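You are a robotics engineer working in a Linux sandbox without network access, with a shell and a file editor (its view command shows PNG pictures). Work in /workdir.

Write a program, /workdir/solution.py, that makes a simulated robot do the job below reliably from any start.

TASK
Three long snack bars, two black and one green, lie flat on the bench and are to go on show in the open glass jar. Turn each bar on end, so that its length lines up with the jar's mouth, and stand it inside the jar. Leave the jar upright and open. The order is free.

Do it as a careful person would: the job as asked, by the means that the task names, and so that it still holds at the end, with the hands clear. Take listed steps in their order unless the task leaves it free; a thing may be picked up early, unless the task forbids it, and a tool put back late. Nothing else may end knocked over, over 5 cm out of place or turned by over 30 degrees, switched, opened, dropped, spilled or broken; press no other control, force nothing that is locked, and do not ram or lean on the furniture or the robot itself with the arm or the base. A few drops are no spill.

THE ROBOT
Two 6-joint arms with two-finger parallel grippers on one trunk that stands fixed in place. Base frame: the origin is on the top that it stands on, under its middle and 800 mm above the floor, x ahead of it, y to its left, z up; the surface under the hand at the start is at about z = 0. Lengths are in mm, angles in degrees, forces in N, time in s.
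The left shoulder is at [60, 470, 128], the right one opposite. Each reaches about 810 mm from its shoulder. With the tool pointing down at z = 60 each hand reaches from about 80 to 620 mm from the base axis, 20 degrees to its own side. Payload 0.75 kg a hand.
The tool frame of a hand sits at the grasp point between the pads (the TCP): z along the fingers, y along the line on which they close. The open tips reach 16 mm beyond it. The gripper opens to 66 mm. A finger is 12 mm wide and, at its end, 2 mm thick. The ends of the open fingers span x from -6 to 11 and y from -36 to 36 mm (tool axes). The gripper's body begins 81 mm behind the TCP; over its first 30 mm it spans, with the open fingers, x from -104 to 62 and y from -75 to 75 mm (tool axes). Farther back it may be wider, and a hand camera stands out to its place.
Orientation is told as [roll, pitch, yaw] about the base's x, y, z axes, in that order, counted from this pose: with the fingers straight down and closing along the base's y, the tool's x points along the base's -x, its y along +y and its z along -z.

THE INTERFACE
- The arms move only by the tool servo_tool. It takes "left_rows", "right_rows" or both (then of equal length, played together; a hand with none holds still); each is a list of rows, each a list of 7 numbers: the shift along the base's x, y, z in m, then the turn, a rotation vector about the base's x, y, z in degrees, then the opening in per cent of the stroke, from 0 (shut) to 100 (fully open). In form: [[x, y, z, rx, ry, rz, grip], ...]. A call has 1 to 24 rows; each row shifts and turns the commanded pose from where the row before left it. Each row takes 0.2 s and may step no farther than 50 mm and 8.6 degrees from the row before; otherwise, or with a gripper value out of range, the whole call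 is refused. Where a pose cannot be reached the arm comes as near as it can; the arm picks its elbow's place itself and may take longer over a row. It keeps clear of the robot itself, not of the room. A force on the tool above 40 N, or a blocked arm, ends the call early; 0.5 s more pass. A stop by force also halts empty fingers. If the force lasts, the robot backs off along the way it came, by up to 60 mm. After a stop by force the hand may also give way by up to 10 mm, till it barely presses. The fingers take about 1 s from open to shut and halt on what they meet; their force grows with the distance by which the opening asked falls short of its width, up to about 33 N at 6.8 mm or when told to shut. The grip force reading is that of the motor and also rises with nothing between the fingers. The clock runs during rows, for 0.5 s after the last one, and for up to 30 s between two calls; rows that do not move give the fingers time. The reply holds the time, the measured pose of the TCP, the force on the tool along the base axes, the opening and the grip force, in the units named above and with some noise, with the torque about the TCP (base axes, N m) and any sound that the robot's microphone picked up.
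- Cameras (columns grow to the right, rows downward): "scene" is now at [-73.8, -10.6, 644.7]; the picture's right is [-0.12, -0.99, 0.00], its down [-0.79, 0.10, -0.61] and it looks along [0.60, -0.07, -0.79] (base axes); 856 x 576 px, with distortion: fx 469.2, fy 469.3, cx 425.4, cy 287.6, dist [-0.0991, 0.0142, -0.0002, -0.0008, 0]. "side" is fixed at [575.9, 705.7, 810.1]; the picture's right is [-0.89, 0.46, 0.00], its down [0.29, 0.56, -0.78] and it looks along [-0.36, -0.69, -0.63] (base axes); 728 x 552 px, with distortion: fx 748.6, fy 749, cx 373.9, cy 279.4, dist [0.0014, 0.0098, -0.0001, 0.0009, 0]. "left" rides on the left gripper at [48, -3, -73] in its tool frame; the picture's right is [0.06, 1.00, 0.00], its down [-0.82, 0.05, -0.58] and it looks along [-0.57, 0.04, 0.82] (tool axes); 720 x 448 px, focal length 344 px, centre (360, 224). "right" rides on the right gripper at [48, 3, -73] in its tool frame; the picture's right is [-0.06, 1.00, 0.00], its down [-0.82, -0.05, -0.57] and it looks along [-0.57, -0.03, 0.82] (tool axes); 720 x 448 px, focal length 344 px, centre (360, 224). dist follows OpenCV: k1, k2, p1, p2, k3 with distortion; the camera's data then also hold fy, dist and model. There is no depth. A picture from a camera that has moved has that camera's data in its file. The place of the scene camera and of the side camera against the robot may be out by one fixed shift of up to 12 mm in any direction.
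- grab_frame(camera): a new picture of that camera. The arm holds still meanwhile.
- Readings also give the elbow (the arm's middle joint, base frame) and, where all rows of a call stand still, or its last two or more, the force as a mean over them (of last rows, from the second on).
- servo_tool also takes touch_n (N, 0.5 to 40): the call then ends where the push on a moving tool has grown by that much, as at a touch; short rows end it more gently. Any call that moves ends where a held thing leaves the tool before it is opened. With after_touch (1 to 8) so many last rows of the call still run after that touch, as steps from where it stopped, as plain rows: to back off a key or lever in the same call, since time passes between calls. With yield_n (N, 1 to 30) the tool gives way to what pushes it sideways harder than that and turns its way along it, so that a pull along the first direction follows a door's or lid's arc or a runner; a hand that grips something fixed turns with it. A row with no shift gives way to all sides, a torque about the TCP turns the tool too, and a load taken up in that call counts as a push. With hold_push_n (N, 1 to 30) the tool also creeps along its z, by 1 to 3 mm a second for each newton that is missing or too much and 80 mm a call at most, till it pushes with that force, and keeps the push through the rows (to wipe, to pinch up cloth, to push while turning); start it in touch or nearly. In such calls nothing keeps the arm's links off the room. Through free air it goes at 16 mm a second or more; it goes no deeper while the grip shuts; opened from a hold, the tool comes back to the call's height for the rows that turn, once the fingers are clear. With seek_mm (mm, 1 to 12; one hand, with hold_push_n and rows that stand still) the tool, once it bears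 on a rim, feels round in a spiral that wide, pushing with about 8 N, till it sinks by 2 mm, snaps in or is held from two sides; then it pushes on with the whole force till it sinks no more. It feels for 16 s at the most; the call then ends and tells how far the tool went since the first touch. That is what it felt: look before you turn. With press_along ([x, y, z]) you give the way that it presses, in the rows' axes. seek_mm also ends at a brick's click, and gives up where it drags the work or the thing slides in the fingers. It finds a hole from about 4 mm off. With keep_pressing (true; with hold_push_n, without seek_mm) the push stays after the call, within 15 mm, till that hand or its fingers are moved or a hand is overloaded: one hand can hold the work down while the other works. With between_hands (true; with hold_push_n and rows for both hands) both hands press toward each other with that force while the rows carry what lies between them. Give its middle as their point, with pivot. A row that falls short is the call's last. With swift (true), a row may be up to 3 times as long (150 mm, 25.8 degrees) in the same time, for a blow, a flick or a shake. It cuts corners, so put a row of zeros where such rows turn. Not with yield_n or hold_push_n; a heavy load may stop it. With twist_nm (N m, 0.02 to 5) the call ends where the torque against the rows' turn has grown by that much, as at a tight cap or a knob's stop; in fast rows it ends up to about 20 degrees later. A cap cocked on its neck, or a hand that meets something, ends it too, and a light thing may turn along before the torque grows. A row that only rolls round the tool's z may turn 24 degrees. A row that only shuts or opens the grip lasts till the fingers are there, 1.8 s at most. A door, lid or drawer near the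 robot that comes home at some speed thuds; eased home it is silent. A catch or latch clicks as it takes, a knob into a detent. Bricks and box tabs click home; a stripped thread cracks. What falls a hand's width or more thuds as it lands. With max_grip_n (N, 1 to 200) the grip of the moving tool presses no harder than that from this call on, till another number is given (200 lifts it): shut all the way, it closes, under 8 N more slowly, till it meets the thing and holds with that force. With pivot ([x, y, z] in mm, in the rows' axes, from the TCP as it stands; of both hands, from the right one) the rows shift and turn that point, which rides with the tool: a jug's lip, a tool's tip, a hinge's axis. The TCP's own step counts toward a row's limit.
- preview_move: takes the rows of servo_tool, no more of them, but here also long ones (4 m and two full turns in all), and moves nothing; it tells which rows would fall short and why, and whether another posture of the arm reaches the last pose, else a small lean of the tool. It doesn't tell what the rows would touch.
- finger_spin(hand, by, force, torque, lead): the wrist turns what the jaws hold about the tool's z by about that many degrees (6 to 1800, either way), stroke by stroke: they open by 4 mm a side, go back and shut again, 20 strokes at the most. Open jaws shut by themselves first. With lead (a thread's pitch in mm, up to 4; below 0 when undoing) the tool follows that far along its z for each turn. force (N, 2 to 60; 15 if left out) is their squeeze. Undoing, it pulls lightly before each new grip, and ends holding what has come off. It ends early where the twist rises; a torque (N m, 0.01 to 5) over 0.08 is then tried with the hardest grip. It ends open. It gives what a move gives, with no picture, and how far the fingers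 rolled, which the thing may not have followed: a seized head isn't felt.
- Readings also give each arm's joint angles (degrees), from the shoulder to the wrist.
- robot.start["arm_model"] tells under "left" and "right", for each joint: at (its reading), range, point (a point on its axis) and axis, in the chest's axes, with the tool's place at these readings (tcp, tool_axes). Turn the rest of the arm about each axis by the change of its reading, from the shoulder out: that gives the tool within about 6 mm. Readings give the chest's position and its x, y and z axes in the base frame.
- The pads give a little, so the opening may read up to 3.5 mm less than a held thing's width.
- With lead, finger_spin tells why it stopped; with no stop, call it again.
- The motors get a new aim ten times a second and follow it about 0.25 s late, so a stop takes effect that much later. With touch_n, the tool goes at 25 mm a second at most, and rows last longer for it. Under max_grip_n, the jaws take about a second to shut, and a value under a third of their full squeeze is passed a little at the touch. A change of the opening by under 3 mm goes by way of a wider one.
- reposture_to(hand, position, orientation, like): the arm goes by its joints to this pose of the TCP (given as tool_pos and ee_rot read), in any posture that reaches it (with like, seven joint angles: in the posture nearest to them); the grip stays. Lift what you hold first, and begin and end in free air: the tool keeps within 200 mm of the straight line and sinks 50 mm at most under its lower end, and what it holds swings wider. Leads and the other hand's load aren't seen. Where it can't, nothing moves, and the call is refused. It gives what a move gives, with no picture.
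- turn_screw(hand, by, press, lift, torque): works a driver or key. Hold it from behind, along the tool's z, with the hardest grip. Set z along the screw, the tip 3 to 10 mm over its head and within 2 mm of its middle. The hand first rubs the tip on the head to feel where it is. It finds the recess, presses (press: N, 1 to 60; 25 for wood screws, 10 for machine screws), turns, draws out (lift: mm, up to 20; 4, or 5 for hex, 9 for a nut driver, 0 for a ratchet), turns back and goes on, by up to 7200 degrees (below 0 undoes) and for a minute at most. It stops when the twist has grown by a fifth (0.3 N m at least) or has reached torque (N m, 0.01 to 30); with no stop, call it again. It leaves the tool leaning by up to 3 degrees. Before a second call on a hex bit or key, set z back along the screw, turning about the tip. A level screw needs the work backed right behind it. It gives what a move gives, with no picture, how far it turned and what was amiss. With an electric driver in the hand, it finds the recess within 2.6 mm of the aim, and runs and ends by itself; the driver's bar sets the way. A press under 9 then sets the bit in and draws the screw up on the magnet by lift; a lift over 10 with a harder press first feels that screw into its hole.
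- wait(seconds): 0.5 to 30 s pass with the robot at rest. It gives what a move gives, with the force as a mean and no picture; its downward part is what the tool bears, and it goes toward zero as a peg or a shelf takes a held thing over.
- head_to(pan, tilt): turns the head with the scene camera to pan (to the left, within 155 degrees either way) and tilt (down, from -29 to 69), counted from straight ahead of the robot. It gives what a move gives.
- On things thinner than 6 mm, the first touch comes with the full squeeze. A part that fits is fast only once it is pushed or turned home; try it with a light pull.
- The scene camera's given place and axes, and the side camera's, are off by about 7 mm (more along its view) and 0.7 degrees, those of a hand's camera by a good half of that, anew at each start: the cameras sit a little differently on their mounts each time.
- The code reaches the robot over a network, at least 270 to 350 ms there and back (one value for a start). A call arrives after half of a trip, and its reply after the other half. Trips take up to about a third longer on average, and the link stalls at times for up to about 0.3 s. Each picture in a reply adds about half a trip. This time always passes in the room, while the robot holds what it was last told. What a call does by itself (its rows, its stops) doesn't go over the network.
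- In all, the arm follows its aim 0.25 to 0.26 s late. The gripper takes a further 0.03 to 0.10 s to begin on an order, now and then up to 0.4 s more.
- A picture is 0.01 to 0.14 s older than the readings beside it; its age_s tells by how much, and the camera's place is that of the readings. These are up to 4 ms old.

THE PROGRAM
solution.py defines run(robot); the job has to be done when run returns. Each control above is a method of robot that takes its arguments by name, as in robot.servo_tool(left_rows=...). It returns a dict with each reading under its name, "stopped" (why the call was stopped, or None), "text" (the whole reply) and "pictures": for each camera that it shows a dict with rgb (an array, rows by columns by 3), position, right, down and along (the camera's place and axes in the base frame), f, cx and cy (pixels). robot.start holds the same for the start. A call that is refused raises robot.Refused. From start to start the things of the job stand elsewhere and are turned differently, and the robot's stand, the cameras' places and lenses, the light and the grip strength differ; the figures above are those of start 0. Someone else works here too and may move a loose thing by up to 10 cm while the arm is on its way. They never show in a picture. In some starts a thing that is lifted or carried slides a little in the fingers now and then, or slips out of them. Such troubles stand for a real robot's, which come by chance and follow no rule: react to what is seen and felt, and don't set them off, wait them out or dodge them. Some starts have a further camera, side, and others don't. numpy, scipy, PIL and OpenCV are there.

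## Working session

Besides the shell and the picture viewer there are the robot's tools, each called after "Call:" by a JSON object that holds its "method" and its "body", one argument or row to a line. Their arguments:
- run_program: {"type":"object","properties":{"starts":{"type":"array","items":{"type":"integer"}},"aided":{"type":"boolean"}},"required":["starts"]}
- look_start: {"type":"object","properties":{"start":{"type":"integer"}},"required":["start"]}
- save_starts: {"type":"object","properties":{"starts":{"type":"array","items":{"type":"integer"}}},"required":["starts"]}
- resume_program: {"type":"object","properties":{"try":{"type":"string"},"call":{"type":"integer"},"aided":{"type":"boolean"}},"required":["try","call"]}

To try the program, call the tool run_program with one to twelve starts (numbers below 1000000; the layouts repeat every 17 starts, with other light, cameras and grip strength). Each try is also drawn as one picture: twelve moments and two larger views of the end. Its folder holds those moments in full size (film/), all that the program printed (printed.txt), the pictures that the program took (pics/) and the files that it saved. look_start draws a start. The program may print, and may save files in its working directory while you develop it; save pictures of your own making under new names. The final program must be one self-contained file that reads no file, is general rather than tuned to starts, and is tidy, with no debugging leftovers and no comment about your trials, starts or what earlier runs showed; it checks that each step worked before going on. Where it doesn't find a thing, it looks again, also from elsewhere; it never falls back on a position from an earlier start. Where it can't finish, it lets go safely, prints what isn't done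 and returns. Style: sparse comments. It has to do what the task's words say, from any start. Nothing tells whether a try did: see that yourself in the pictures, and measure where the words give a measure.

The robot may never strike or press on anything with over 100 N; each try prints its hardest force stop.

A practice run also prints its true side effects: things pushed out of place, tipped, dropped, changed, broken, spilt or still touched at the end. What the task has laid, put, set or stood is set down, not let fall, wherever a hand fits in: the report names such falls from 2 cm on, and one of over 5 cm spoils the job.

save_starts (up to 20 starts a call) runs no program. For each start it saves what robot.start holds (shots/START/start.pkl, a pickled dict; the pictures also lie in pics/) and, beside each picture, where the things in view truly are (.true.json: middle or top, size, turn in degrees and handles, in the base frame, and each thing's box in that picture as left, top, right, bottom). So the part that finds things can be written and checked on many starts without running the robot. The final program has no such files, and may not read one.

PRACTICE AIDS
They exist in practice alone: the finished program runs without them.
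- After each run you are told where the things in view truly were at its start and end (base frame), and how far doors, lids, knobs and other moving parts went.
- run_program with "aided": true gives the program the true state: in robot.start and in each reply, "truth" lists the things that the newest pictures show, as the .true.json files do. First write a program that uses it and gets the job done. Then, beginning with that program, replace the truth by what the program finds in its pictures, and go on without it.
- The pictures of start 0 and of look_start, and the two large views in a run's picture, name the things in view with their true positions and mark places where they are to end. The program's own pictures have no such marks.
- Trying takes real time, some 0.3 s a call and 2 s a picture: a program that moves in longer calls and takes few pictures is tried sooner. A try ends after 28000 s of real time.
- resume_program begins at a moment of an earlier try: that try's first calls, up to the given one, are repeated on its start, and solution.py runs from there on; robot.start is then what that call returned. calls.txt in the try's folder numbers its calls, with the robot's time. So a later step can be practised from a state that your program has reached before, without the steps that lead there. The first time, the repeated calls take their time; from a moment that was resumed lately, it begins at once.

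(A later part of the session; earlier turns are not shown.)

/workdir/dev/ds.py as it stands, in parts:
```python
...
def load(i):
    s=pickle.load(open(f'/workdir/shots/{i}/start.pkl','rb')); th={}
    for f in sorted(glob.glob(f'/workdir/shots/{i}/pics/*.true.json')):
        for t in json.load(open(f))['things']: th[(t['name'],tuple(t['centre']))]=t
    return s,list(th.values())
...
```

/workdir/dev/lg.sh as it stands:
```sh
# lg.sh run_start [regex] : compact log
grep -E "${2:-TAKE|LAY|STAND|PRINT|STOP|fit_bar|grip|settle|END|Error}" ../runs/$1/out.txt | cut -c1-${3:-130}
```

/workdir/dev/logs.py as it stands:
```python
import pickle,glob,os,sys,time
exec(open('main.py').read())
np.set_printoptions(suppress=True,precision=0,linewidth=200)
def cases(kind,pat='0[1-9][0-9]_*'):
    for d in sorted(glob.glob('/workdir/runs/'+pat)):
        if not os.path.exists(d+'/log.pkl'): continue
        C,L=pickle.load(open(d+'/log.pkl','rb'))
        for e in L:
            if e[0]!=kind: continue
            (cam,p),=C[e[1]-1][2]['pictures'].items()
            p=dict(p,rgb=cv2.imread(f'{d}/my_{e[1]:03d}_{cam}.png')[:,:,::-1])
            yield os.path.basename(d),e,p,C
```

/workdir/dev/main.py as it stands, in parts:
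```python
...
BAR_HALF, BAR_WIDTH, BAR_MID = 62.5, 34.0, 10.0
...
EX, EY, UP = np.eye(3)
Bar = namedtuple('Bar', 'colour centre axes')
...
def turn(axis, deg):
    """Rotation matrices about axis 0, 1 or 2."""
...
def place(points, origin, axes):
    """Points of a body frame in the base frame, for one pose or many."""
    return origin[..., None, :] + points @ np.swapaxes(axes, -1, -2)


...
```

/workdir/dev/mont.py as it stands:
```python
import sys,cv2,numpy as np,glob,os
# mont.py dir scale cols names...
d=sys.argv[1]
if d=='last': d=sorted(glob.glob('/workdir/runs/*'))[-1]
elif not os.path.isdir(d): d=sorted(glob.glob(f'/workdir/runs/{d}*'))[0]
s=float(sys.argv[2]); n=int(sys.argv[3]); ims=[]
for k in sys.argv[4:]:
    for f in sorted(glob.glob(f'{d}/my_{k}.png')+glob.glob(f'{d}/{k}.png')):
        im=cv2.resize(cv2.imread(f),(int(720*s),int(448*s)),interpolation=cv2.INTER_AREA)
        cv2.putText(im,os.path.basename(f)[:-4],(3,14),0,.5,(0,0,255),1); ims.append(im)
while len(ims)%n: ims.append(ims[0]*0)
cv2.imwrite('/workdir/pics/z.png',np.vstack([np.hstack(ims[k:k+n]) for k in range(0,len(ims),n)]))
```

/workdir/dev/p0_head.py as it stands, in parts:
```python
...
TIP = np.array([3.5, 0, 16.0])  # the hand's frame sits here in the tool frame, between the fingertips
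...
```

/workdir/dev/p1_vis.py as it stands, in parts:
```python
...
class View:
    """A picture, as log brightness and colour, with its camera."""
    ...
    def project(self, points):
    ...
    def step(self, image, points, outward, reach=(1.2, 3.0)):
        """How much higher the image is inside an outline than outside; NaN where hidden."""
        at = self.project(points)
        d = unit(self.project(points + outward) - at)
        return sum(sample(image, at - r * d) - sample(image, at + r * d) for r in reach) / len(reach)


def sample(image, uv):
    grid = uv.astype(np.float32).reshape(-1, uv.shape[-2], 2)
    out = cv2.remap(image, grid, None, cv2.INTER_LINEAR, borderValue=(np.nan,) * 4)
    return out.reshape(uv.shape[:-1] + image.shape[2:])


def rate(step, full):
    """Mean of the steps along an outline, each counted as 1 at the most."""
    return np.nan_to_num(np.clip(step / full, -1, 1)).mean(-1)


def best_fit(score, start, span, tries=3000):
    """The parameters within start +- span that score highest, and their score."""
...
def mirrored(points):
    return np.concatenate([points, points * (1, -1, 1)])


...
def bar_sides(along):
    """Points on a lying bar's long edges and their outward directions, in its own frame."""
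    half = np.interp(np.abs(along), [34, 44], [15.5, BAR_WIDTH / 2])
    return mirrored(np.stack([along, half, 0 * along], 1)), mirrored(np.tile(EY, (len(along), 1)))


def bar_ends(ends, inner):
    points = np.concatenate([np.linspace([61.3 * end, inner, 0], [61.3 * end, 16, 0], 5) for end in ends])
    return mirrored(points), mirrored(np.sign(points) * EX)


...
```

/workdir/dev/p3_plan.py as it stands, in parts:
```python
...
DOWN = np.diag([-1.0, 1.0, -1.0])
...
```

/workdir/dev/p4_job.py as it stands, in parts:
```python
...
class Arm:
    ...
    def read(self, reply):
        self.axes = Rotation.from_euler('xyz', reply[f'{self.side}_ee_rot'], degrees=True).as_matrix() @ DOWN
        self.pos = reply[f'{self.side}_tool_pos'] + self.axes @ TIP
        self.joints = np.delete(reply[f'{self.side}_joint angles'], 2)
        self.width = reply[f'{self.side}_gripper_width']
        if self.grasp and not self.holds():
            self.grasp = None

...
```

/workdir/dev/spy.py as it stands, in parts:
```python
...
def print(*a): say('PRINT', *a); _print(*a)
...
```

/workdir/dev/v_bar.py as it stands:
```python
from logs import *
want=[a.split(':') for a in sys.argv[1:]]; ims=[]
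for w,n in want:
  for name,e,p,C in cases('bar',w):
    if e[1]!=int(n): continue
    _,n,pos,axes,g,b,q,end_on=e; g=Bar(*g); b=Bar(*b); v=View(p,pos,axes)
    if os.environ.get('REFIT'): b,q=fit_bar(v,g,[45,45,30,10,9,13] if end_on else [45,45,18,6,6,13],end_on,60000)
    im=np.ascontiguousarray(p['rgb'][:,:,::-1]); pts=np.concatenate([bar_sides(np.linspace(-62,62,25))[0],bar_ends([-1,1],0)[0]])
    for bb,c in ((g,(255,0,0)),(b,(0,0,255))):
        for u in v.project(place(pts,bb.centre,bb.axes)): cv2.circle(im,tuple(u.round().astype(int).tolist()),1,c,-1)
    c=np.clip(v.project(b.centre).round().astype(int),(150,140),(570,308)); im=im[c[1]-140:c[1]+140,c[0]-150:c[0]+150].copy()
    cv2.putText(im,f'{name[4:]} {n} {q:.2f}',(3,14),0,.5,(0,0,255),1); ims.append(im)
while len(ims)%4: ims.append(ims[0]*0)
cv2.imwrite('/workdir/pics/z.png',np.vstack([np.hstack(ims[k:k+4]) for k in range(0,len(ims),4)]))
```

```bash
cd /workdir/dev && for s in 1 2 8 9; do echo "== $s"; sh lg.sh 018_start$s 'TAKE|LAY|STAND|PRINT|STOP|grip 0|settle|SURVEY' 100 | sed 's/  */ /g; s/SURVEY \[[^]]*\]/S/; s/the //g' | tr '\n' ';' | cut -c1-2600; echo; done
```

```text
== 1
[3] S [('b', 271, -242, 74), ('b', 51, -144, 77), ('g', 221, 282, 129)] ins;[3] TAKE left black [ 271. -242.] -106;[10] settle [ 0.9 -1.4 1.1] [-0.2 0.2 0.2] [-14.1, 25.7, 2.4];[14] grip 0 33.3 [ 285.5 -206.3 13.1] [0.9, -2.2, 3.1];[15] STAND left 220.0;[29] STOP touch;[37] S [('b', 51, -144, 77), ('g', 221, 282, 129)] inside 1;[37] TAKE right black [ 51. -144.] 77 0 -5 66.0;[44] STOP touch;[45] grip 0 33.1 [ 40.2 -151.7 -0.3] [-1.1, 1.7, 1.9];[46] LAY [250. -80. 10.] 60;[51] STOP touch;[56] S [('b', 254, -74, 66), ('g', 221, 282, 129)] inside 1;[56] TAKE left black [254. -74.] -114;[66] grip 0 33.2 [278.2 -33.1 10.9] [-5.5,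 5.5, 2.9];[67] STAND left 220.0;[71] settle [0.4 0.3 0. ] [-0.3 -0.1 0.4] [11.9, -14.8, 11.3];[89] S [('g', 221, 282, 129)] inside 2;[89] TAKE left green [221. 282.] -51 42 -25 66.0;[97] STOP touch;[98] grip 0 0.0 [239. 239.1 10.3] [2.1, -2.5, 1.0];[99] PRINT fingers missed green bar;[102] S [('g', 218, 286, 148)] inside 2;[102] TAKE left green [218. 286.] -32 42 -25 52;[111] STOP touch;[112] grip 0 0.0 [248. 253.9 9.4] [-5.2, 7.0, -0.6];[113] PRINT fingers missed green bar;[116] S [('g', 214, 292, 168)] inside 2;[116] TAKE left green [214. 292.] 168 42 -25 52;[126] STOP touch;[127] grip 0 23.1 [161.5 295.6 7.1] [0.1, -7.3, -2.7];[128] PRINT fingers missed green bar;[132] S [('g', 223, 282, 133)] inside 2;[132] TAKE left green [223. 282.] -47 42 -5 52;[141] STOP touch;[142] grip 0 30.9 [241. 241.2 7.2] [-2.7, 6.4, -0.9];[143] STOP stopped in row 4 (left hand): held thing left tool; commanded pose is now the;[143] PRINT left arm stopped: stopped in row 4 (left hand): held thing left tool; co;[146] S [('g', 214, 283, 145)] inside 2;[146] TAKE left green [214. 283.] 145 -42 15 52;[155] STOP touch;[156] grip 0 0.0 [239.9 249.6 7.4] [-0.4, 1.8, 0.8];[157] PRINT fingers missed green bar;[161] S [('g', 193, 261, 22)] inside 2;[161] TAKE left green [193. 261.] 22;[169] grip 0 32.9 [136.7 243.3 2. ] [-1.8, -4.2, 5.9];[170] STAND left 220.0;[193] S [] inside 3;

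== 2
[3] S [('b', 252, -228, 12), ('b', 349, -354, 78), ('g', 161, 170, 38)] ins;[3] TAKE right black [ 252. -228.] 12;[11] grip 0 33.1 [ 214.2 -230.5 11.9] [0.6, -0.3, 4.3];[12] STOP stopped in row 6 (right hand): held thing left tool; commanded pose is now the;[12] PRINT right arm stopped: stopped in row 6 (right hand): held thing left tool; c;[14] S [('b', 349, -354, 78), ('b', 243, -232, 30), ('g', 161, 170, 38)] in;[14] TAKE right black [ 349. -354.] 78 0 -25 66.0;[21] STOP touch;[22] grip 0 33.0 [ 362.5 -362.2 6.7] [2.6, 2.0, 1.3];[23] LAY [ 450. -360. 10.] 150;[28] STOP touch;[32] S [('b', 443, -355, 153), ('b', 243, -232, 29), ('g', 161, 170, 38)] i;[32] TAKE right black [ 443. -355.] -27;[42] grip 0 33.3 [ 413.7 -329.6 11.6] [2.8, 3.9, 3.4];[43] STAND right 10.0;[47] settle [1.3 0.4 0.7] [ 0.1 -0.2 0.2] [9.1, 20.1, 10.2];[50] settle [ 0.1 0.9 -0.7] [ 0.1 -0.4 0.3] [-11.4, -18.0, -10.1];[67] S [('b', 243, -232, 29), ('g', 161, 170, 38)] inside 1;[67] TAKE right black [ 243. -232.] 29 0 -5 66.0;[75] STOP touch;[76] grip 0 33.0 [ 254.2 -244.9 1.9] [-5.5, -5.1, 0.6];[77] LAY [ 290. -160. 10.] 0;[82] STOP touch;[86] S [('b', 286, -154, 1), ('g', 161, 170, 38)] inside 1;[86] TAKE right black [ 286. -154.] 1;[94] grip 0 33.0 [ 247.3 -148.2 12.5] [-1.1, 0.4, 4.9];[95] STAND right 10.0;[102] settle [ 3.4 -0.6 0.1] [ 0.2 -0.2 -0.2] [-10.5, -19.5, -12.6];[112] STOP touch;[121] S [('g', 161, 170, 38)] inside 2;[121] TAKE left green [161. 170.] -142 0 -5 66.0;[128] STOP touch;[129] grip 0 33.4 [154.9 175.8 0.9] [1.0, -2.4, 0.9];[130] STOP stopped in row 6 (left hand): held thing left tool; commanded pose is now the;[130] PRINT left arm stopped: stopped in row 6 (left hand): held thing left tool; co;[133] S [('g', 151, 199, 178)] inside 2;[133] TAKE left green [151. 199.] -2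 0 -5 66.0;[140] STOP touch;[141] grip 0 33.5 [144.8 208. 1.4] [1.6, -3.2, 1.1];[142] LAY [130. 160. 10.] -60;[146] STOP touch;[150] S [('g', 133, 148, 116)] inside 2;[150] TAKE right green [133. 148.] 116;[160] grip 0 33.0 [150.9 99.7 -5.7] [-2.3, -3.6, 4.0];[161] STAND right 10.0;[169] settle [ 1.1 0.1 -1.3] [-0.2 -0. -0.2] [-8.9, -17.6, -11.8];[180] STOP touch;[189] S [] inside 3;

== 8
[3] S [('b', 429, -347, 172), ('b', 147, -269, 104), ('g', 244, 11, 66)];[3] TAKE right black [ 429. -347.] -8;[13] grip 0 33.3 [ 391.7 -329.5 15. ] [0.2, 3.6, 5.1];[14] STAND right 0.0;[37] S [('b', 146, -269, 104), ('g', 244, 11, 66)] inside 1;[37] TAKE right black [ 146. -269.] -76 0 -5 66.0;[44] STOP touch;[45] grip 0 0.1 [ 161.6 -275.4 0.5] [-3.5, -1.5, 0.5];[46] STOP stopped in row 1 (right hand): force on tool passed its limit at 40 N (reading;[46] PRINT right arm stopped: stopped in row 1 (right hand): force on tool passed its li;[49] S [('g', 244, 11, 66), ('b', 185, -192, 104)] inside 1;[49] TAKE right black [ 185. -192.] 104;[59] grip 0 33.7 [ 190.4 -233.6 3.6] [-3.0, -0.6, 4.2];[60] STAND right 0.0;[81] S [('g', 244, 11, 66)] inside 2;[81] TAKE left green [244. 11.] 66 0 -5 66.0;[89] STOP touch;[90] grip 0 0.0 [250.8 14.8 24.3] [-2.3, 2.1, -0.9];[91] PRINT fingers missed green bar;[94] S [('g', 244, 11, 66)] inside 2;[94] TAKE left green [244. 11.] -114 0 -5 66.0;[102] STOP touch;[103] grip 0 32.8 [246.4 17.4 1.6] [-2.9, 7.4, 1.0];[104] LAY [250. 0. 10.] -150;[110] STOP touch;[115] S [('g', 245, -6, 33)] inside 2;[115] TAKE right green [245. -6.] 33;[125] grip 0 33.7 [203.2 -16.7 13.7] [-2.2, 4.5, 3.0];[126] STAND right 0.0;[139] STOP touch;[148] S [] inside 3;

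== 9
[3] S [('b', 384, -296, 4), ('g', 390, 82, 20), ('b', 185, -223, 8)] ins;[3] TAKE right black [ 384. -296.] 4;[14] grip 0 33.3 [ 343.9 -307.3 8.6] [-0.1, -0.9, 4.7];[15] STAND right 0.0;[30] settle [ 0.2 -2.8 -3.6] [-0.9 0.2 -0.1] [-1.2, -9.3, -7.9];[42] S [('g', 390, 82, 20), ('b', 185, -223, 8)] inside 1;[42] TAKE right black [ 185. -223.] 8;[50] grip 0 33.2 [ 142. -232.8 8.7] [-2.6, -0.2, 7.0];[51] STAND right 0.0;[63] settle [-0.6 -1.1 -3.1] [-0.6 0.1 0.3] [-1.1, -11.4, -5.6];[75] S [('g', 390, 82, 20)] inside 2;[75] TAKE left green [390. 82.] -160 0 -5 66.0;[85] STOP touch;[86] grip 0 0.2 [398.1 84.8 26.9] [1.0, -2.6, 1.6];[87] PRINT fingers missed green bar;[91] S [('g', 390, 82, 20)] inside 2;[91] TAKE left green [390. 82.] 20 0 -5 66.0;[97] settle [ 1.8 -1.1 -0.4] [-0.3 -0.2 -0.3] [-16.8, 16.7, -1.3];[99] STOP touch;[100] grip 0 33.0 [397.9 84.1 4.7] [-3.2, 4.0, -0.2];[101] LAY [330. 40. 10.] -75;[105] STOP touch;[109] S [('g', 323, 45, 110)] inside 2;[109] TAKE right green [323. 45.] 110;[119] grip 0 33.2 [344. 3. 11.7] [-1.7, 1.4, 4.5];[120] STAND right 0.0;[132] STOP touch;[141] S [] inside 3;
```

```bash
cd /workdir/dev && cat > tl.py <<'EOF'
# tl.py run a b : hand and true poses near the jar, call by call
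import sys,pickle,glob,numpy as np
exec(open('p0_head.py').read()); DOWN=np.diag([-1.0,1,-1])
np.set_printoptions(suppress=True,precision=0,linewidth=220)
C,L=pickle.load(open(sorted(glob.glob('../runs/'+sys.argv[1]+'*'))[0]+'/log.pkl','rb'))
for i in range(int(sys.argv[2])-1,int(sys.argv[3])):
    n,kw,r=C[i]
    if n=='servo_tool':
        s=[k for k in kw if k.endswith('rows')][0][:-5]; R=np.array(kw[s+'_rows'])
        A=Rotation.from_euler('xyz',r[s+'_ee_rot'],degrees=True).as_matrix()@DOWN
        print(i+1,R[:,:3].sum(0)*1000,'->',r[s+'_tool_pos']+A@TIP,np.array(r[s+'_ee_rot']),'F',np.array(r[s+'_force']),r[s+'_gripper_width'],'STOP' if r['stopped'] else '')
    else: print(i+1,'   ',[(t['name'][:3],*[round(v) for v in t['centre']],round(t['yaw']),t['tilt']) for t in r.get('truth',[]) if t['name'][:5] in('sesam','pea s','glass') and t['centre'][2]>25],[((e[6][0]).round().tolist(),round(float(e[6][2]),2)) for e in L if e[0]=='jar' and e[1]==i+1])
EOF
grep -n "released" ../runs/018_start6/out.txt ../runs/018_start9/out.txt | cut -c1-50; python3 tl.py 018_start9 27 39
```

```text
../runs/018_start6/out.txt:15:[35]   released from
../runs/018_start6/out.txt:38:[82]   released from
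../runs/018_start6/out.txt:67:[140]   released fro
../runs/018_start9/out.txt:15:[35]   released from
../runs/018_start9/out.txt:31:[68]   released from
../runs/018_start9/out.txt:67:[134]   released fro
27 [  9.   2. -44.] -> [ 237. -105.  176.] [ -0.  28. 180.] F [-2.  2.  6.] 33.3 
28 [ 0. -4. -6.] -> [ 237. -109.  166.] [   1.   28. -180.] F [-0.  5.  6.] 33.4 
29 [ 0. -1.  4.] -> [ 237. -109.  166.] [   1.   28. -179.] F [ 0. -1. -2.] 33.4 
30 [-0.  0.  5.] -> [ 237. -112.  167.] [   2.   28. -179.] F [-1. -9. -8.] 33.4 
31     [('gla', 213, -105, 82, 18, 0), ('ses', 223, -111, 119, 92, 78)] [([214.0, -108.0, 165.0], 0.58)]
32 [  6.   3. -26.] -> [ 243. -107.  151.] [ -1.  26. 179.] F [-0.  2.  6.] 33.4 
33 [  0.  -2. -23.] -> [ 243. -109.  128.] [   0.   25. -180.] F [-1.  3.  6.] 33.4 
34     [('gla', 213, -105, 82, 18, 0), ('ses', 226, -107, 80, 92, 75)] []
35 [0. 0. 0.] -> [ 243. -109.  127.] [   0.   25. -180.] F [0. 3. 1.] 39.0 
36     [('gla', 213, -105, 82, 18, 0), ('ses', 213, -105, 51, 82, 47)] []
37 [-5.  1. 42.] -> [ 239. -111.  151.] [   3.   27. -179.] F [ 2. -1. -9.] 39.4 
38 [-21.   3. 147.] -> [ 220. -102.  304.] [  -0.   37. -180.] F [  1.  -4. -10.] 39.4 
39     [('gla', 212, -107, 82, 18, 0), ('ses', 212, -107, 51, 82, 47)] []
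```

```bash
cd /workdir/dev && python3 tl.py 018_start6 26 39; python3 tl.py 018_start6 70 86
```

```text
26     [('gla', 237, -28, 82, 117, 0), ('ses', 248, -32, 164, -82, 85)] [([247.0, -34.0, 169.0], 0.51)]
27 [  7.   3. -42.] -> [270. -34. 192.] [   1.   30. -170.] F [0. 2. 5.] 33.8 
28 [  1.   4. -17.] -> [271. -31. 171.] [   3.   29. -168.] F [-2. -9. -0.] 33.8 
29 [-0.  1.  3.] -> [271. -30. 172.] [   4.   29. -168.] F [ -3. -16.  -5.] 33.8 
30 [-1.  0.  3.] -> [271. -29. 172.] [   3.   30. -169.] F [1. 3. 2.] 33.8 
31     [('gla', 237, -28, 82, 117, 0), ('ses', 251, -29, 119, -83, 80)] [([246.0, -33.0, 168.0], 0.57)]
32 [  5.  -0. -27.] -> [274. -28. 152.] [   2.   27. -169.] F [-2. -1.  4.] 33.8 
33 [  2.  -1. -20.] -> [274. -30. 150.] [   3.   27. -169.] F [ -3. -14.  -5.] 33.8 STOP
34     [('gla', 237, -28, 82, 117, 0), ('ses', 252, -30, 99, -83, 78)] []
35 [0. 0. 0.] -> [274. -29. 151.] [   3.   27. -169.] F [0. 1. 1.] 39.6 
36     [('gla', 237, -28, 82, 117, 0), ('ses', 237, -28, 52, -147, 133)] []
37 [-6.  1. 23.] -> [269. -28. 162.] [   4.   29. -168.] F [ 0. -2. -7.] 39.6 
38 [-24.   1. 140.] -> [247. -22. 308.] [   3.   38. -168.] F [ -1.  -9. -10.] 39.6 
39     [('gla', 237, -28, 82, 117, 0), ('ses', 237, -28, 52, -147, 133)] []
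70     [('ses', 229, -35, 280, 98, 91), ('gla', 237, -28, 82, 117, 0), ('ses', 237, -28, 52, -147, 133)] [([250.0, -39.0, 170.0], 0.79)]
71 [  0.   0. -66.] -> [240. -42. 245.] [  -0.   35. -170.] F [ 2. 16.  5.] 33.2 
72 [ 2.  2. -5.] -> [242. -42. 244.] [  -1.   35. -170.] F [ 0. 10.  3.] 33.2 
73 [ 1.  2. -4.] -> [242. -42. 244.] [  -1.   35. -170.] F [-1. -2. -0.] 33.2 
74 [ 0.  2. -4.] -> [242. -41. 243.] [  -1.   35. -170.] F [ -2. -10.  -4.] 33.2 
75     [('ses', 229, -37, 216, 98, 90), ('gla', 237, -28, 82, 117, 0), ('ses', 237, -28, 52, -147, 133)] [([248.0, -35.0, 169.0], 0.66)]
76 [ 14.   8. -62.] -> [255. -34. 183.] [  -0.   27. -170.] F [-0.  2.  4.] 33.2 
77 [-1. -0. -4.] -> [254. -33. 178.] [  -0.   26. -170.] F [-1.  1.  3.] 33.2 
78     [('ses', 238, -30, 154, 97, 81), ('gla', 237, -28, 82, 117, 0), ('ses', 237, -28, 52, -147, 133)] [([247.0, -33.0, 168.0], 0.61)]
79 [  9.   3. -28.] -> [264. -35. 154.] [   1.   21. -169.] F [ -5. -11.   7.] 33.2 
80 [ -2.   4. -16.] -> [262. -35. 154.] [   1.   20. -169.] F [ -4. -12.  -6.] 33.2 STOP
81     [('ses', 244, -32, 131, 98, 74), ('gla', 233, -17, 82, 114, 0), ('ses', 233, -17, 52, -153, 133)] []
82 [0. 0. 0.] -> [262. -36. 155.] [   1.   20. -170.] F [ -4. -13.  -6.] 39.1 
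83     [('ses', 217, -28, 64, 151, 66), ('gla', 236, -19, 82, 111, 0), ('ses', 240, -17, 53, -157, 130)] []
84 [-11.   3.  21.] -> [255. -30. 165.] [   1.   25. -169.] F [ 4. 14.  0.] 39.1 
85 [-21.  -6. 135.] -> [237. -31. 300.] [   0.   36. -169.] F [ 2. -0. -7.] 39.1 
86     [('ses', 217, -28, 64, 151, 66), ('gla', 236, -19, 82, 111, 0), ('ses', 240, -17, 53, -157, 130)] []
```

```bash
cd /workdir/dev && sh lg.sh 018_start6 'TAKE|STAND|fit_bar|grip 0|PRINT' 90 | sed -n 6,16p; python3 tl.py 018_start6 60 70; grep -h "fit_jar" ../runs/018_start6/out.txt | sed -n 5,6p | cut -c1-140
```

```text
[42] TAKE right black [  94. -184.] 179
[47]   fit_bar [25.4 18.2  1.8] [ 0.3 -3.7  3.2] 0.83
[47] PRINT the black bar is not where it was
[51] TAKE right black [  94. -184.] 179
[56]   fit_bar [25.2 17.5  2.4] [-1.8 -3.9  2.9] 0.81
[60]   fit_bar [-2.2 -5.7  2.8] [ 0.9 -1.2 -0.6] 0.59
[63]   grip 0 33.2 [ 119.6 -194.2    8.6] [-4.3, -6.7, 6.6]
[64] STAND right 10.0
[89] TAKE left green [185. 197.] -84 0 -5 66.0
[93]   fit_bar [-4.3  2.8  0.8] [-2.6  0.5 -1.2] 0.76
[98]   grip 0 33.1 [187.  202.8   2. ] [0.2, -2.6, 1.7]
60     [('gla', 237, -28, 82, 117, 0), ('ses', 237, -28, 52, -147, 133)] []
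61 [  3.   6. -20.] -> [ 120. -195.   17.] [  -5.  -57. -174.] F [-7. -8.  4.] 66.2 
62 [-1.  1. -8.] -> [ 120. -194.    9.] [  -4.  -58. -175.] F [ -6. -11.   8.] 66.2 
63 [0. 0. 0.] -> [ 120. -194.    9.] [  -4.  -58. -175.] F [-4. -7.  7.] 33.2 
64 [  0.   0. 110.] -> [ 120. -194.  108.] [  -2.  -58. -177.] F [ 0. -2. -8.] 33.2 
65 [ 34. 156. 206.] -> [177. -33. 320.] [   2.   34. -167.] F [  0. -16. -11.] 33.2 
66 [ 1. -3. -5.] -> [178. -30. 312.] [   0.   35. -170.] F [-1. 10.  9.] 33.2 
67     [('ses', 164, -26, 285, 98, 90), ('gla', 237, -28, 82, 117, 0), ('ses', 237, -28, 52, -147, 133)] [([250.0, -38.0, 174.0], 0.73)]
68 [ 62. -10.  -3.] -> [240. -38. 299.] [   1.   35. -170.] F [ 1. 18.  7.] 33.2 
69 [-0. -2. 10.] -> [242. -40. 306.] [   0.   36. -170.] F [ 2.  8. -1.] 33.2 
70     [('ses', 229, -35, 280, 98, 91), ('gla', 237, -28, 82, 117, 0), ('ses', 237, -28, 52, -147, 133)] [([250.0, -39.0, 170.0], 0.79)]
[67]   fit_jar [ 12.2 -15.   10. ] [0. 0. 0.] 0.73 [([-72, 15, 285], -2, 90), ([0, 0, 52], -67, 133)]
[70]   fit_jar [ 0.2 -0.7 -4.4] [-2.5  0.1 -0. ] 0.79 [([-9, -6, 280], -2, 91), ([0, 0, 52], -67, 133)]
```

```bash
cd /workdir/dev && python3 v_bar.py 018_start6:47 018_start6:56 018_start6:60 && cp ../pics/z.png /tmp/a.png && python3 mont.py 018_start6 0.55 3 060_right 067_right 081_right && python3 -c "
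import cv2,numpy as np
a=cv2.imread('/tmp/a.png'); b=cv2.imread('/workdir/pics/z.png'); w=min(a.shape[1],b.shape[1]); cv2.imwrite('/workdir/pics/z.png',np.vstack([a[:,:w],b[:,:w]]))"
```

```text
(no output)
```

View /workdir/pics/z.png

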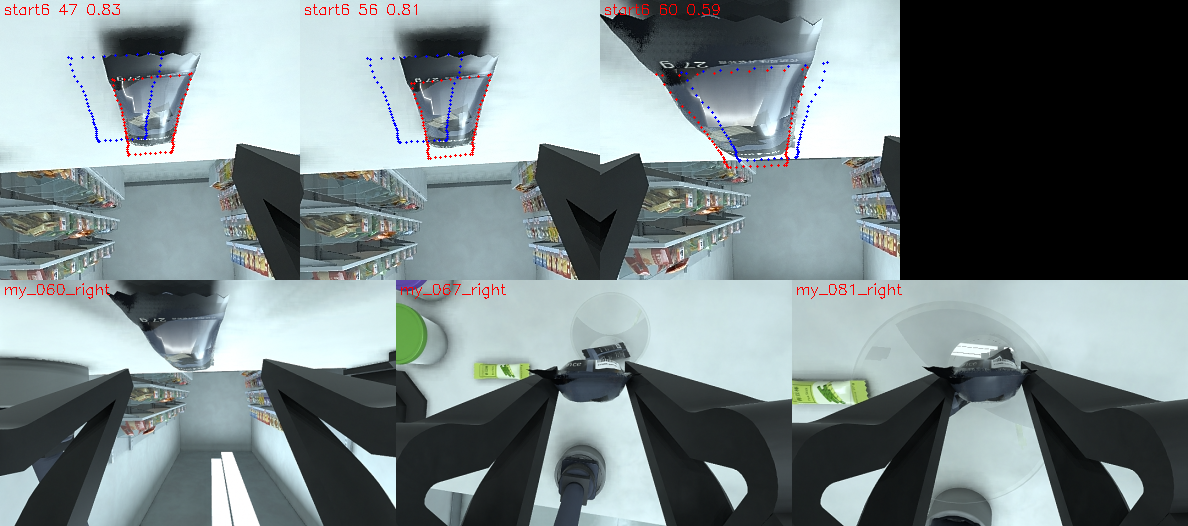

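```bash
cd /workdir/dev && cat > t_end.py <<'EOF'
from logs import *
def fit2(view,bar,span,variant,tries=8000,shift=0):
    img=view.tint[bar.colour]; pivot=-BAR_HALF*EX
    def pose(x):
        axes = bar.axes @ turn(2, x[..., 5]) @ turn(1, x[..., 4]) @ turn(0, x[..., 3])
        return bar.centre + (pivot + x[..., :3]) @ bar.axes.T - axes @ pivot, axes
    def score(x):
        c,A=pose(x)
        def e(po): return rate(view.step(img,place(po[0],c,A),place(po[1],0*c,A)),0.8)
        s=.45*e(bar_sides(np.linspace(-40,25,10)))+.45*e(bar_sides(np.linspace(-61.5,-44,10)))+.1*e(bar_ends([-1],10))
        P,O=bar_sides(np.linspace(-64,-72,6))
        if variant==0: return s-.3*e((P,O))
        if variant in(1,3): s=s-.3*np.max([e((P+k*O,O)) for k in (-1,0,1,2)],0)
        else: s=s-.3*e((P,O))
        if variant in (2,3):
            F=np.linspace([36,-8,9],[36,8,9],5)
            s=s+.2*np.max([e((F+k*UP,np.tile(UP,(5,1)))) for k in (-1,0,1)],0)
        if variant==4:
            C=mirrored(np.array([[-65,16,0],[-67,17,0],[-69,18,0.],[-65,18,0]])); R=mirrored(np.array([[-58,23,0],[-60,23,0],[-62,23,0.],[-60,25,0]])); I=mirrored(np.array([[-60,15,0],[-59,14,0],[-58,15,0.],[-58,14,0]]))
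            g=lambda p: sample(img,view.project(place(p,c,A)))
            s=s+.3*rate(g(I)-g(C),.8)
        return s
    x,q=best_fit(score,np.array([shift,0,0,0,0,0.]),span,tries)
    return Bar(bar.colour,*pose(x)),q,x
if __name__=='__main__':
  seen=set(); R=[]
  for name,e,p,C in cases('bar','01[58]*'):
    _,n,pos,axes,g,b,q,end_on=e; g=Bar(*g); b=Bar(*b)
    if not end_on or q<.55: continue
    key=(name,tuple((g.centre/15).round()),round(pos[2]/25))
    if key in seen: continue
    seen.add(key); v=View(p,pos,axes)
    if name=='018_start6' and n in(47,56,60): b=fit2(v,b,[8,10,12,8,8,8],0,20000,-20)[0]
    row=[]
    for var in (0,1,2,3,4):
        t,qt,x=fit2(v,b,[5,4,4,4,4,4],var,2000)
        qf=max(fit2(v,b,[12,8,16,6,7,7],var,8000,s)[1] for s in (21,-21)); row.append((qt-qf,x[0],qt))
    R.append((name,n,g.colour,row))
    if min(r[0] for r in row)<.1: print(name,n,g.colour[0],' '.join('%.2f'%r[0] for r in row),flush=True)
  M=np.array([r[3] for r in R]); np.set_printoptions(precision=2)
  print(len(M),'min',M[:,:,0].min(0),'p10',np.percentile(M[:,:,0],10,0),'med',np.median(M[:,:,0],0)); print('shift',M[:,:,1].mean(0),M[:,:,1].std(0))
  for c in('black','green'): k=np.array([r[2]==c for r in R]); print(c,M[k,:,2].min(0),M[k,:,2].max(0))
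EOF
timeout 570 python3 t_end.py
```

```text
015_start0 7 b 0.08 0.06 0.07 0.12 0.08
015_start0 91 b 0.05 0.05 0.04 0.04 0.05
015_start0 121 b 0.14 0.07 0.06 0.05 0.08
015_start0 153 b 0.09 0.08 0.08 0.07 0.09
015_start0 184 b 0.07 0.07 0.06 0.06 0.08
015_start1 8 b 0.07 0.04 0.11 0.06 0.10
015_start1 11 b 0.15 0.19 0.03 0.12 0.25
015_start1 58 b 0.06 0.07 0.07 0.08 0.07
015_start1 61 b 0.06 0.10 0.09 0.09 0.23
015_start10 7 b 0.08 0.04 0.08 0.03 0.10
015_start10 10 b 0.10 0.11 0.03 0.06 0.17
015_start10 53 b 0.07 0.06 0.06 0.06 0.07
015_start10 56 b 0.07 0.09 0.09 0.09 0.15
015_start10 99 g 0.07 0.07 0.07 0.07 0.07
015_start12 39 b 0.08 0.08 0.11 0.10 0.09
015_start12 66 b 0.07 0.06 0.06 0.05 0.07
015_start13 57 b 0.07 0.09 0.05 0.06 0.07
015_start13 116 b 0.09 0.09 0.08 0.08 0.09
015_start5 14 b 0.15 0.07 0.06 0.04 0.09
015_start5 63 b 0.06 0.06 0.05 0.05 0.06
015_start5 95 b 0.08 0.09 0.08 0.08 0.08
015_start5 153 g 0.09 0.09 0.11 0.11 0.11
018_start0 7 b 0.06 0.05 0.14 0.13 0.14
018_start0 11 b 0.10 0.13 0.14 0.13 0.21
018_start0 61 b 0.05 0.05 0.04 0.04 0.05
018_start0 115 g 0.10 0.11 0.09 0.10 0.12
```

```bash
cd /workdir/dev && ls && cat build.sh && wc -l p*.py
```

```text
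a_probe.py
build.sh
calls.py
ds.py
e1.py
e2.py
e3.py
e4.py
e5.py
e6.py
e_depth.py
e_probe.py
fake.py
kin.py
land.sh
last.sh
lg.sh
lib0.py
logs.py
main.py
maps.pkl
maps2.pkl
mont.py
p0_head.py
p1_vis.py
p2_scene.py
p3_plan.py
p4_job.py
spy.py
t.py
t2.log
t2.py
t_bar.py
t_end.py
tl.py
v_bar.py
cd /workdir/dev; cat p0_head.py p1_vis.py p2_scene.py p3_plan.py p4_job.py > main.py
if [ "$1" = final ]; then cp main.py ../solution.py; else cat main.py spy.py $2 > ../solution.py; fi
   81 p0_head.py
  205 p1_vis.py
  136 p2_scene.py
  226 p3_plan.py
  364 p4_job.py
 1012 total
```

```bash
cd /workdir/dev && cat p0_head.py p1_vis.py
```

```text
"""Stands three snack bars on end in a glass jar.

Each bar is pinched at one end with the hand leaning far back, which leaves it hanging upright once
the hand leans over the jar. A bar that can't be taken so is first laid down somewhere better.
Lengths are in mm, angles in degrees, places in the base frame unless said otherwise.
"""
import itertools
from collections import Counter, namedtuple

import cv2
import numpy as np
from scipy import ndimage, optimize
from scipy.sparse import csgraph
from scipy.spatial.transform import Rotation

WANTED = Counter(black=2, green=1)
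OUTLINE = {'black': 0.85, 'green': 0.6}  # how well a bar's outline fits where all of it shows
BAR_HALF, BAR_WIDTH, BAR_MID = 62.5, 34.0, 10.0
JAR_OUT, JAR_IN, JAR_TOP, JAR_FLOOR = 50.0, 46.5, 164.0, 4.0
TIP = np.array([3.5, 0, 16.0])  # the hand's frame sits here in the tool frame, between the fingertips
STROKE = 66.0
SIGN = {'left': -1.0, 'right': 1.0}
EX, EY, UP = np.eye(3)

Bar = namedtuple('Bar', 'colour centre axes')


class Trouble(Exception):
    """A step did not go as planned."""


def norm(v):
    return np.linalg.norm(v, axis=-1)


def unit(v):
    return v / np.maximum(norm(v), 1e-9)[..., None]


def turn(axis, deg):
    """Rotation matrices about axis 0, 1 or 2."""
    a = np.radians(deg)
    i, j = (axis + 1) % 3, (axis + 2) % 3
    m = np.zeros(np.shape(a) + (3, 3))
    m[..., axis, axis] = 1
    m[..., i, i] = m[..., j, j] = np.cos(a)
    m[..., j, i], m[..., i, j] = np.sin(a), -np.sin(a)
    return m


def heading(az):
    return turn(2, az)[..., 0]


def azimuth(v):
    return np.degrees(np.arctan2(v[..., 1], v[..., 0]))


def wrap(deg, period=360):
    return (deg + period / 2) % period - period / 2


def flat(p):
    return p * (1, 1, 0)


def rotvec(m):
    return Rotation.from_matrix(m).as_rotvec(degrees=True)


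def place(points, origin, axes):
    """Points of a body frame in the base frame, for one pose or many."""
    return origin[..., None, :] + points @ np.swapaxes(axes, -1, -2)


def segment_distance(points, a, b):
    d = b - a
    t = np.clip(((points - a) * d).sum(-1) / (d * d).sum(-1), 0, 1)
    return norm(points - a - t[..., None] * d)


# ---------------------------------------------------------------- pictures

class View:
    """A picture, as log brightness and colour, with its camera."""

    def __init__(self, picture, pos=None, axes=None):
        self.rgb = np.log(cv2.GaussianBlur(picture['rgb'].astype(np.float32), (0, 0), 0.7) + 8)
        self.dark = -self.rgb.mean(2)
        self.tint = {'black': self.dark, 'green': self.rgb[..., 1] - self.rgb[..., 2]}
        self.pos = np.array(picture['position'], float) if pos is None else pos
        self.axes = np.array([picture[k] for k in ('right', 'down', 'along')]) if axes is None else axes
        self.focal = np.array([picture['f'], picture.get('fy', picture['f'])])
        self.centre = np.array([picture['cx'], picture['cy']]) - 0.5
        self.dist = picture.get('dist')

    def project(self, points):
        c = (points - self.pos) @ self.axes.T
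        n = c[..., :2] / np.maximum(c[..., 2:], 1)
        if self.dist is not None:
            k1, k2, _, _, k3 = self.dist
            r2 = np.minimum((n * n).sum(-1, keepdims=True), 2.5)
            n = n * (1 + r2 * (k1 + r2 * (k2 + r2 * k3)))
        return n * self.focal + self.centre

    def hide(self, mask):
        for image in self.tint.values():
            image[mask > 0] = np.nan

    def cover(self, points, grow=0):
        """Mask of the convex hull of points."""
        mask = np.zeros(self.dark.shape, np.uint8)
        hull = cv2.convexHull(np.clip(self.project(points), -5000, 5000).round().astype(np.int32))
        cv2.fillConvexPoly(mask, hull, 1)
        cv2.polylines(mask, [hull], True, 1, 1 + 2 * grow)
        return mask > 0

    def step(self, image, points, outward, reach=(1.2, 3.0)):
        """How much higher the image is inside an outline than outside; NaN where hidden."""
        at = self.project(points)
        d = unit(self.project(points + outward) - at)
        return sum(sample(image, at - r * d) - sample(image, at + r * d) for r in reach) / len(reach)


def sample(image, uv):
    grid = uv.astype(np.float32).reshape(-1, uv.shape[-2], 2)
    out = cv2.remap(image, grid, None, cv2.INTER_LINEAR, borderValue=(np.nan,) * 4)
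    return out.reshape(uv.shape[:-1] + image.shape[2:])


def rate(step, full):
    """Mean of the steps along an outline, each counted as 1 at the most."""
    return np.nan_to_num(np.clip(step / full, -1, 1)).mean(-1)


def best_fit(score, start, span, tries=3000):
    """The parameters within start +- span that score highest, and their score."""
    start, span = np.asarray(start, float), np.asarray(span, float)
    x = np.random.default_rng(0).uniform(-1, 1, (tries, len(start)))
    x[:tries // 2] *= 0.5
    first = np.concatenate([score(start + part * span) for part in np.array_split(x, tries // 1000)])
    found = optimize.differential_evolution(
        lambda p: -score(start + p.T * span), [(-1, 1)] * len(start), strategy='randtobest1bin',
        init=x[np.argsort(-first)[:80]], maxiter=50, tol=1e-4, recombination=0.9,
        seed=0, polish=False, vectorized=True, updating='deferred')
    return start + found.x * span, -found.fun


def disc(radius):
    return cv2.getStructuringElement(cv2.MORPH_ELLIPSE, (2 * int(radius) + 1,) * 2)


def mirrored(points):
    return np.concatenate([points, points * (1, -1, 1)])


def camera_mount(side):
    """Nominal place and axes of a hand's camera in the hand's frame."""
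    s = SIGN[side]
    along = unit(np.array([-0.574, -0.0345 * s, 0.818]))
    down = unit(np.cross(along, [-0.06 * s, 0.998, 0]))
    return np.array([48, 3 * s, -73.4]) - TIP, np.array([np.cross(down, along), down, along])


def fit_mount(picture, side, opening):
    """Where the camera really sits on the hand, from the outline of the fingertips."""
    corners = np.array([[13.5, 0, -25], [5.2, 0, 0], [-5, 0, 0], [-11, 1.8, -16]]) + opening / 2 * EY
    normals = [(1, 0, 0.3), (0, -1, 0.3), (-1, -1, 0)]
    points = mirrored(np.concatenate([np.linspace(a, b, 12)[1:-1] for a, b in zip(corners, corners[1:])]))
    outward = mirrored(np.repeat(normals, 10, 0))
    view = View(picture, *camera_mount(side))
    shift, score = best_fit(lambda x: rate(view.step(view.dark, points - x[:, None], outward), 1.2),
                            np.zeros(3), [11, 10, 13], 6000)
    return view.pos + shift, score


def fit_scene_camera(view):
    """The shift and yaw that make the arms' base plates fall on their outline in the picture."""
    corners = np.array([[-25, 412, 0], [18, 368, 0], [103, 368, 0], [162, 428, 5], [162, 490, 5]], float)
    points = mirrored(np.concatenate([np.linspace(a, b, 10)[1:-1] for a, b in zip(corners, corners[1:])]))
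    outward = mirrored(np.repeat(np.cross(np.diff(corners, axis=0), UP), 8, 0)) / 50

    def score(x):
        seen = place(points - view.pos - x[:, None, :3], view.pos, turn(2, -x[:, 3]))
        return rate(view.step(view.dark, seen, outward), 1.2)
    return best_fit(score, np.zeros(4), [35, 35, 30, 2], 8000)


# ---------------------------------------------------------------- bars

def bar_sides(along):
    """Points on a lying bar's long edges and their outward directions, in its own frame."""
    half = np.interp(np.abs(along), [34, 44], [15.5, BAR_WIDTH / 2])
    return mirrored(np.stack([along, half, 0 * along], 1)), mirrored(np.tile(EY, (len(along), 1)))


def bar_ends(ends, inner):
    points = np.concatenate([np.linspace([61.3 * end, inner, 0], [61.3 * end, 16, 0], 5) for end in ends])
    return mirrored(points), mirrored(np.sign(points) * EX)


def fit_bar(view, bar, span, end_on=False, tries=3000):
    """Refines a bar seen from above, or at a low angle from behind its end.

    span is for the shifts along and the turns about the bar's own x, y and z.
    """
    if end_on:
        # The last part lies beyond the end, where the long edges must have stopped.
        parts = [(0.45, bar_sides(np.linspace(-40, 25, 10))), (0.45, bar_sides(np.linspace(-61.5, -44, 10))),
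                 (0.1, bar_ends([-1], 10)), (-0.3, bar_sides(np.linspace(-64, -72, 6)))]
    else:
        parts = [(0.7, bar_sides(np.linspace(-59, 59, 16))), (0.3, bar_ends([-1, 1], 3))]
    pivot = -BAR_HALF * EX * end_on

    def pose(x):
        axes = bar.axes @ turn(2, x[..., 5]) @ turn(1, x[..., 4]) @ turn(0, x[..., 3])
        return bar.centre + (pivot + x[..., :3]) @ bar.axes.T - axes @ pivot, axes

    def score(x):
        centre, axes = pose(x)
        return sum(weight * rate(view.step(view.tint[bar.colour], place(points, centre, axes),
                                           place(outward, 0 * centre, axes)), 0.8)
                   for weight, (points, outward) in parts)
    x, quality = best_fit(score, np.zeros(6), span, tries)
    return Bar(bar.colour, *pose(x)), quality / OUTLINE[bar.colour]


# ---------------------------------------------------------------- jar

def ring(n):
    return heading(np.arange(n) * 360 / n)


def jar_points(jar):
    return np.concatenate([jar + JAR_OUT * ring(24) + z * UP for z in (0, JAR_TOP)])


def glass(step, full=0.03):
    """Like rate, for the faint edges of glass: strong edges belong to other things."""
    return rate(np.where(np.abs(step) < 0.25, step, 0), full)


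def jar_silhouette(view, base):
    """How well the jar's silhouette fits at each of these places."""
    away = flat(base - view.pos)
    axes = turn(2, azimuth(away))
    edge = 90 + np.degrees(np.arcsin(np.clip(JAR_OUT / norm(away).mean(), 0, 0.3)))
    far, near = heading(np.linspace(-edge, edge, 14)), heading(np.linspace(edge, 360 - edge, 14))
    sides = mirrored(np.tile(heading(edge), (12, 1)))
    heights = np.r_[[JAR_TOP] * 14, [0] * 14, np.tile(np.linspace(8, JAR_TOP - 8, 12), 2)]
    outward = np.concatenate([far, near, sides])
    points = place(JAR_OUT * outward + heights[:, None] * UP, base, axes)
    return glass(view.step(view.dark, points, place(outward, 0 * base, axes), (1.2, 2.2)), 0.05)


def find_jar(view):
    """The place on the bench where the jar's silhouette fits best, and how well."""
    ys = np.arange(-480, 481, 3.0)
    rows = [np.stack([x + 0 * ys, ys, 0 * ys], 1) for x in np.arange(60, 600, 3.0)]
    scores = np.concatenate([jar_silhouette(view, row) for row in rows])
    return best_fit(lambda x: jar_silhouette(view, x), np.concatenate(rows)[scores.argmax()], [6, 6, 0], 1000)


def fit_jar(view, mouth, axes, span, tries=8000):
    """The middle of the jar's mouth and its axes in a picture from above it, and how well the rim fits."""
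    circle = ring(60)

    def rim(x, reach, full):
        outward = circle @ axes.T
        outer = view.step(view.dark, x[:, None] + (JAR_OUT - 0.3) * outward, outward, reach)
        inner = view.step(view.dark, x[:, None] + JAR_IN * outward, outward, reach[:1])
        return 0.7 * glass(outer, full) + 0.3 * glass(inner, full)

    def floor(x):
        leaning = turn(0, x[:, 0]) @ turn(1, x[:, 1]) @ axes
        points = place(JAR_IN * circle - (JAR_TOP - JAR_FLOOR) * UP, mouth, leaning)
        return glass(-view.step(view.dark, points, circle @ axes.T), 0.05)
    mouth, quality = best_fit(lambda x: rim(x, (1.2, 2.5), 0.03), mouth, span, tries)
    for _ in range(2):
        lean, seen = best_fit(floor, [0, 0], [7, 7], 2000)
        if seen > 0.25:
            axes = turn(0, lean[0]) @ turn(1, lean[1]) @ axes
        mouth = best_fit(lambda x: rim(x, (1.0,), 0.05), mouth, [4, 4, 7], 2000)[0]
    return mouth, axes, quality
```

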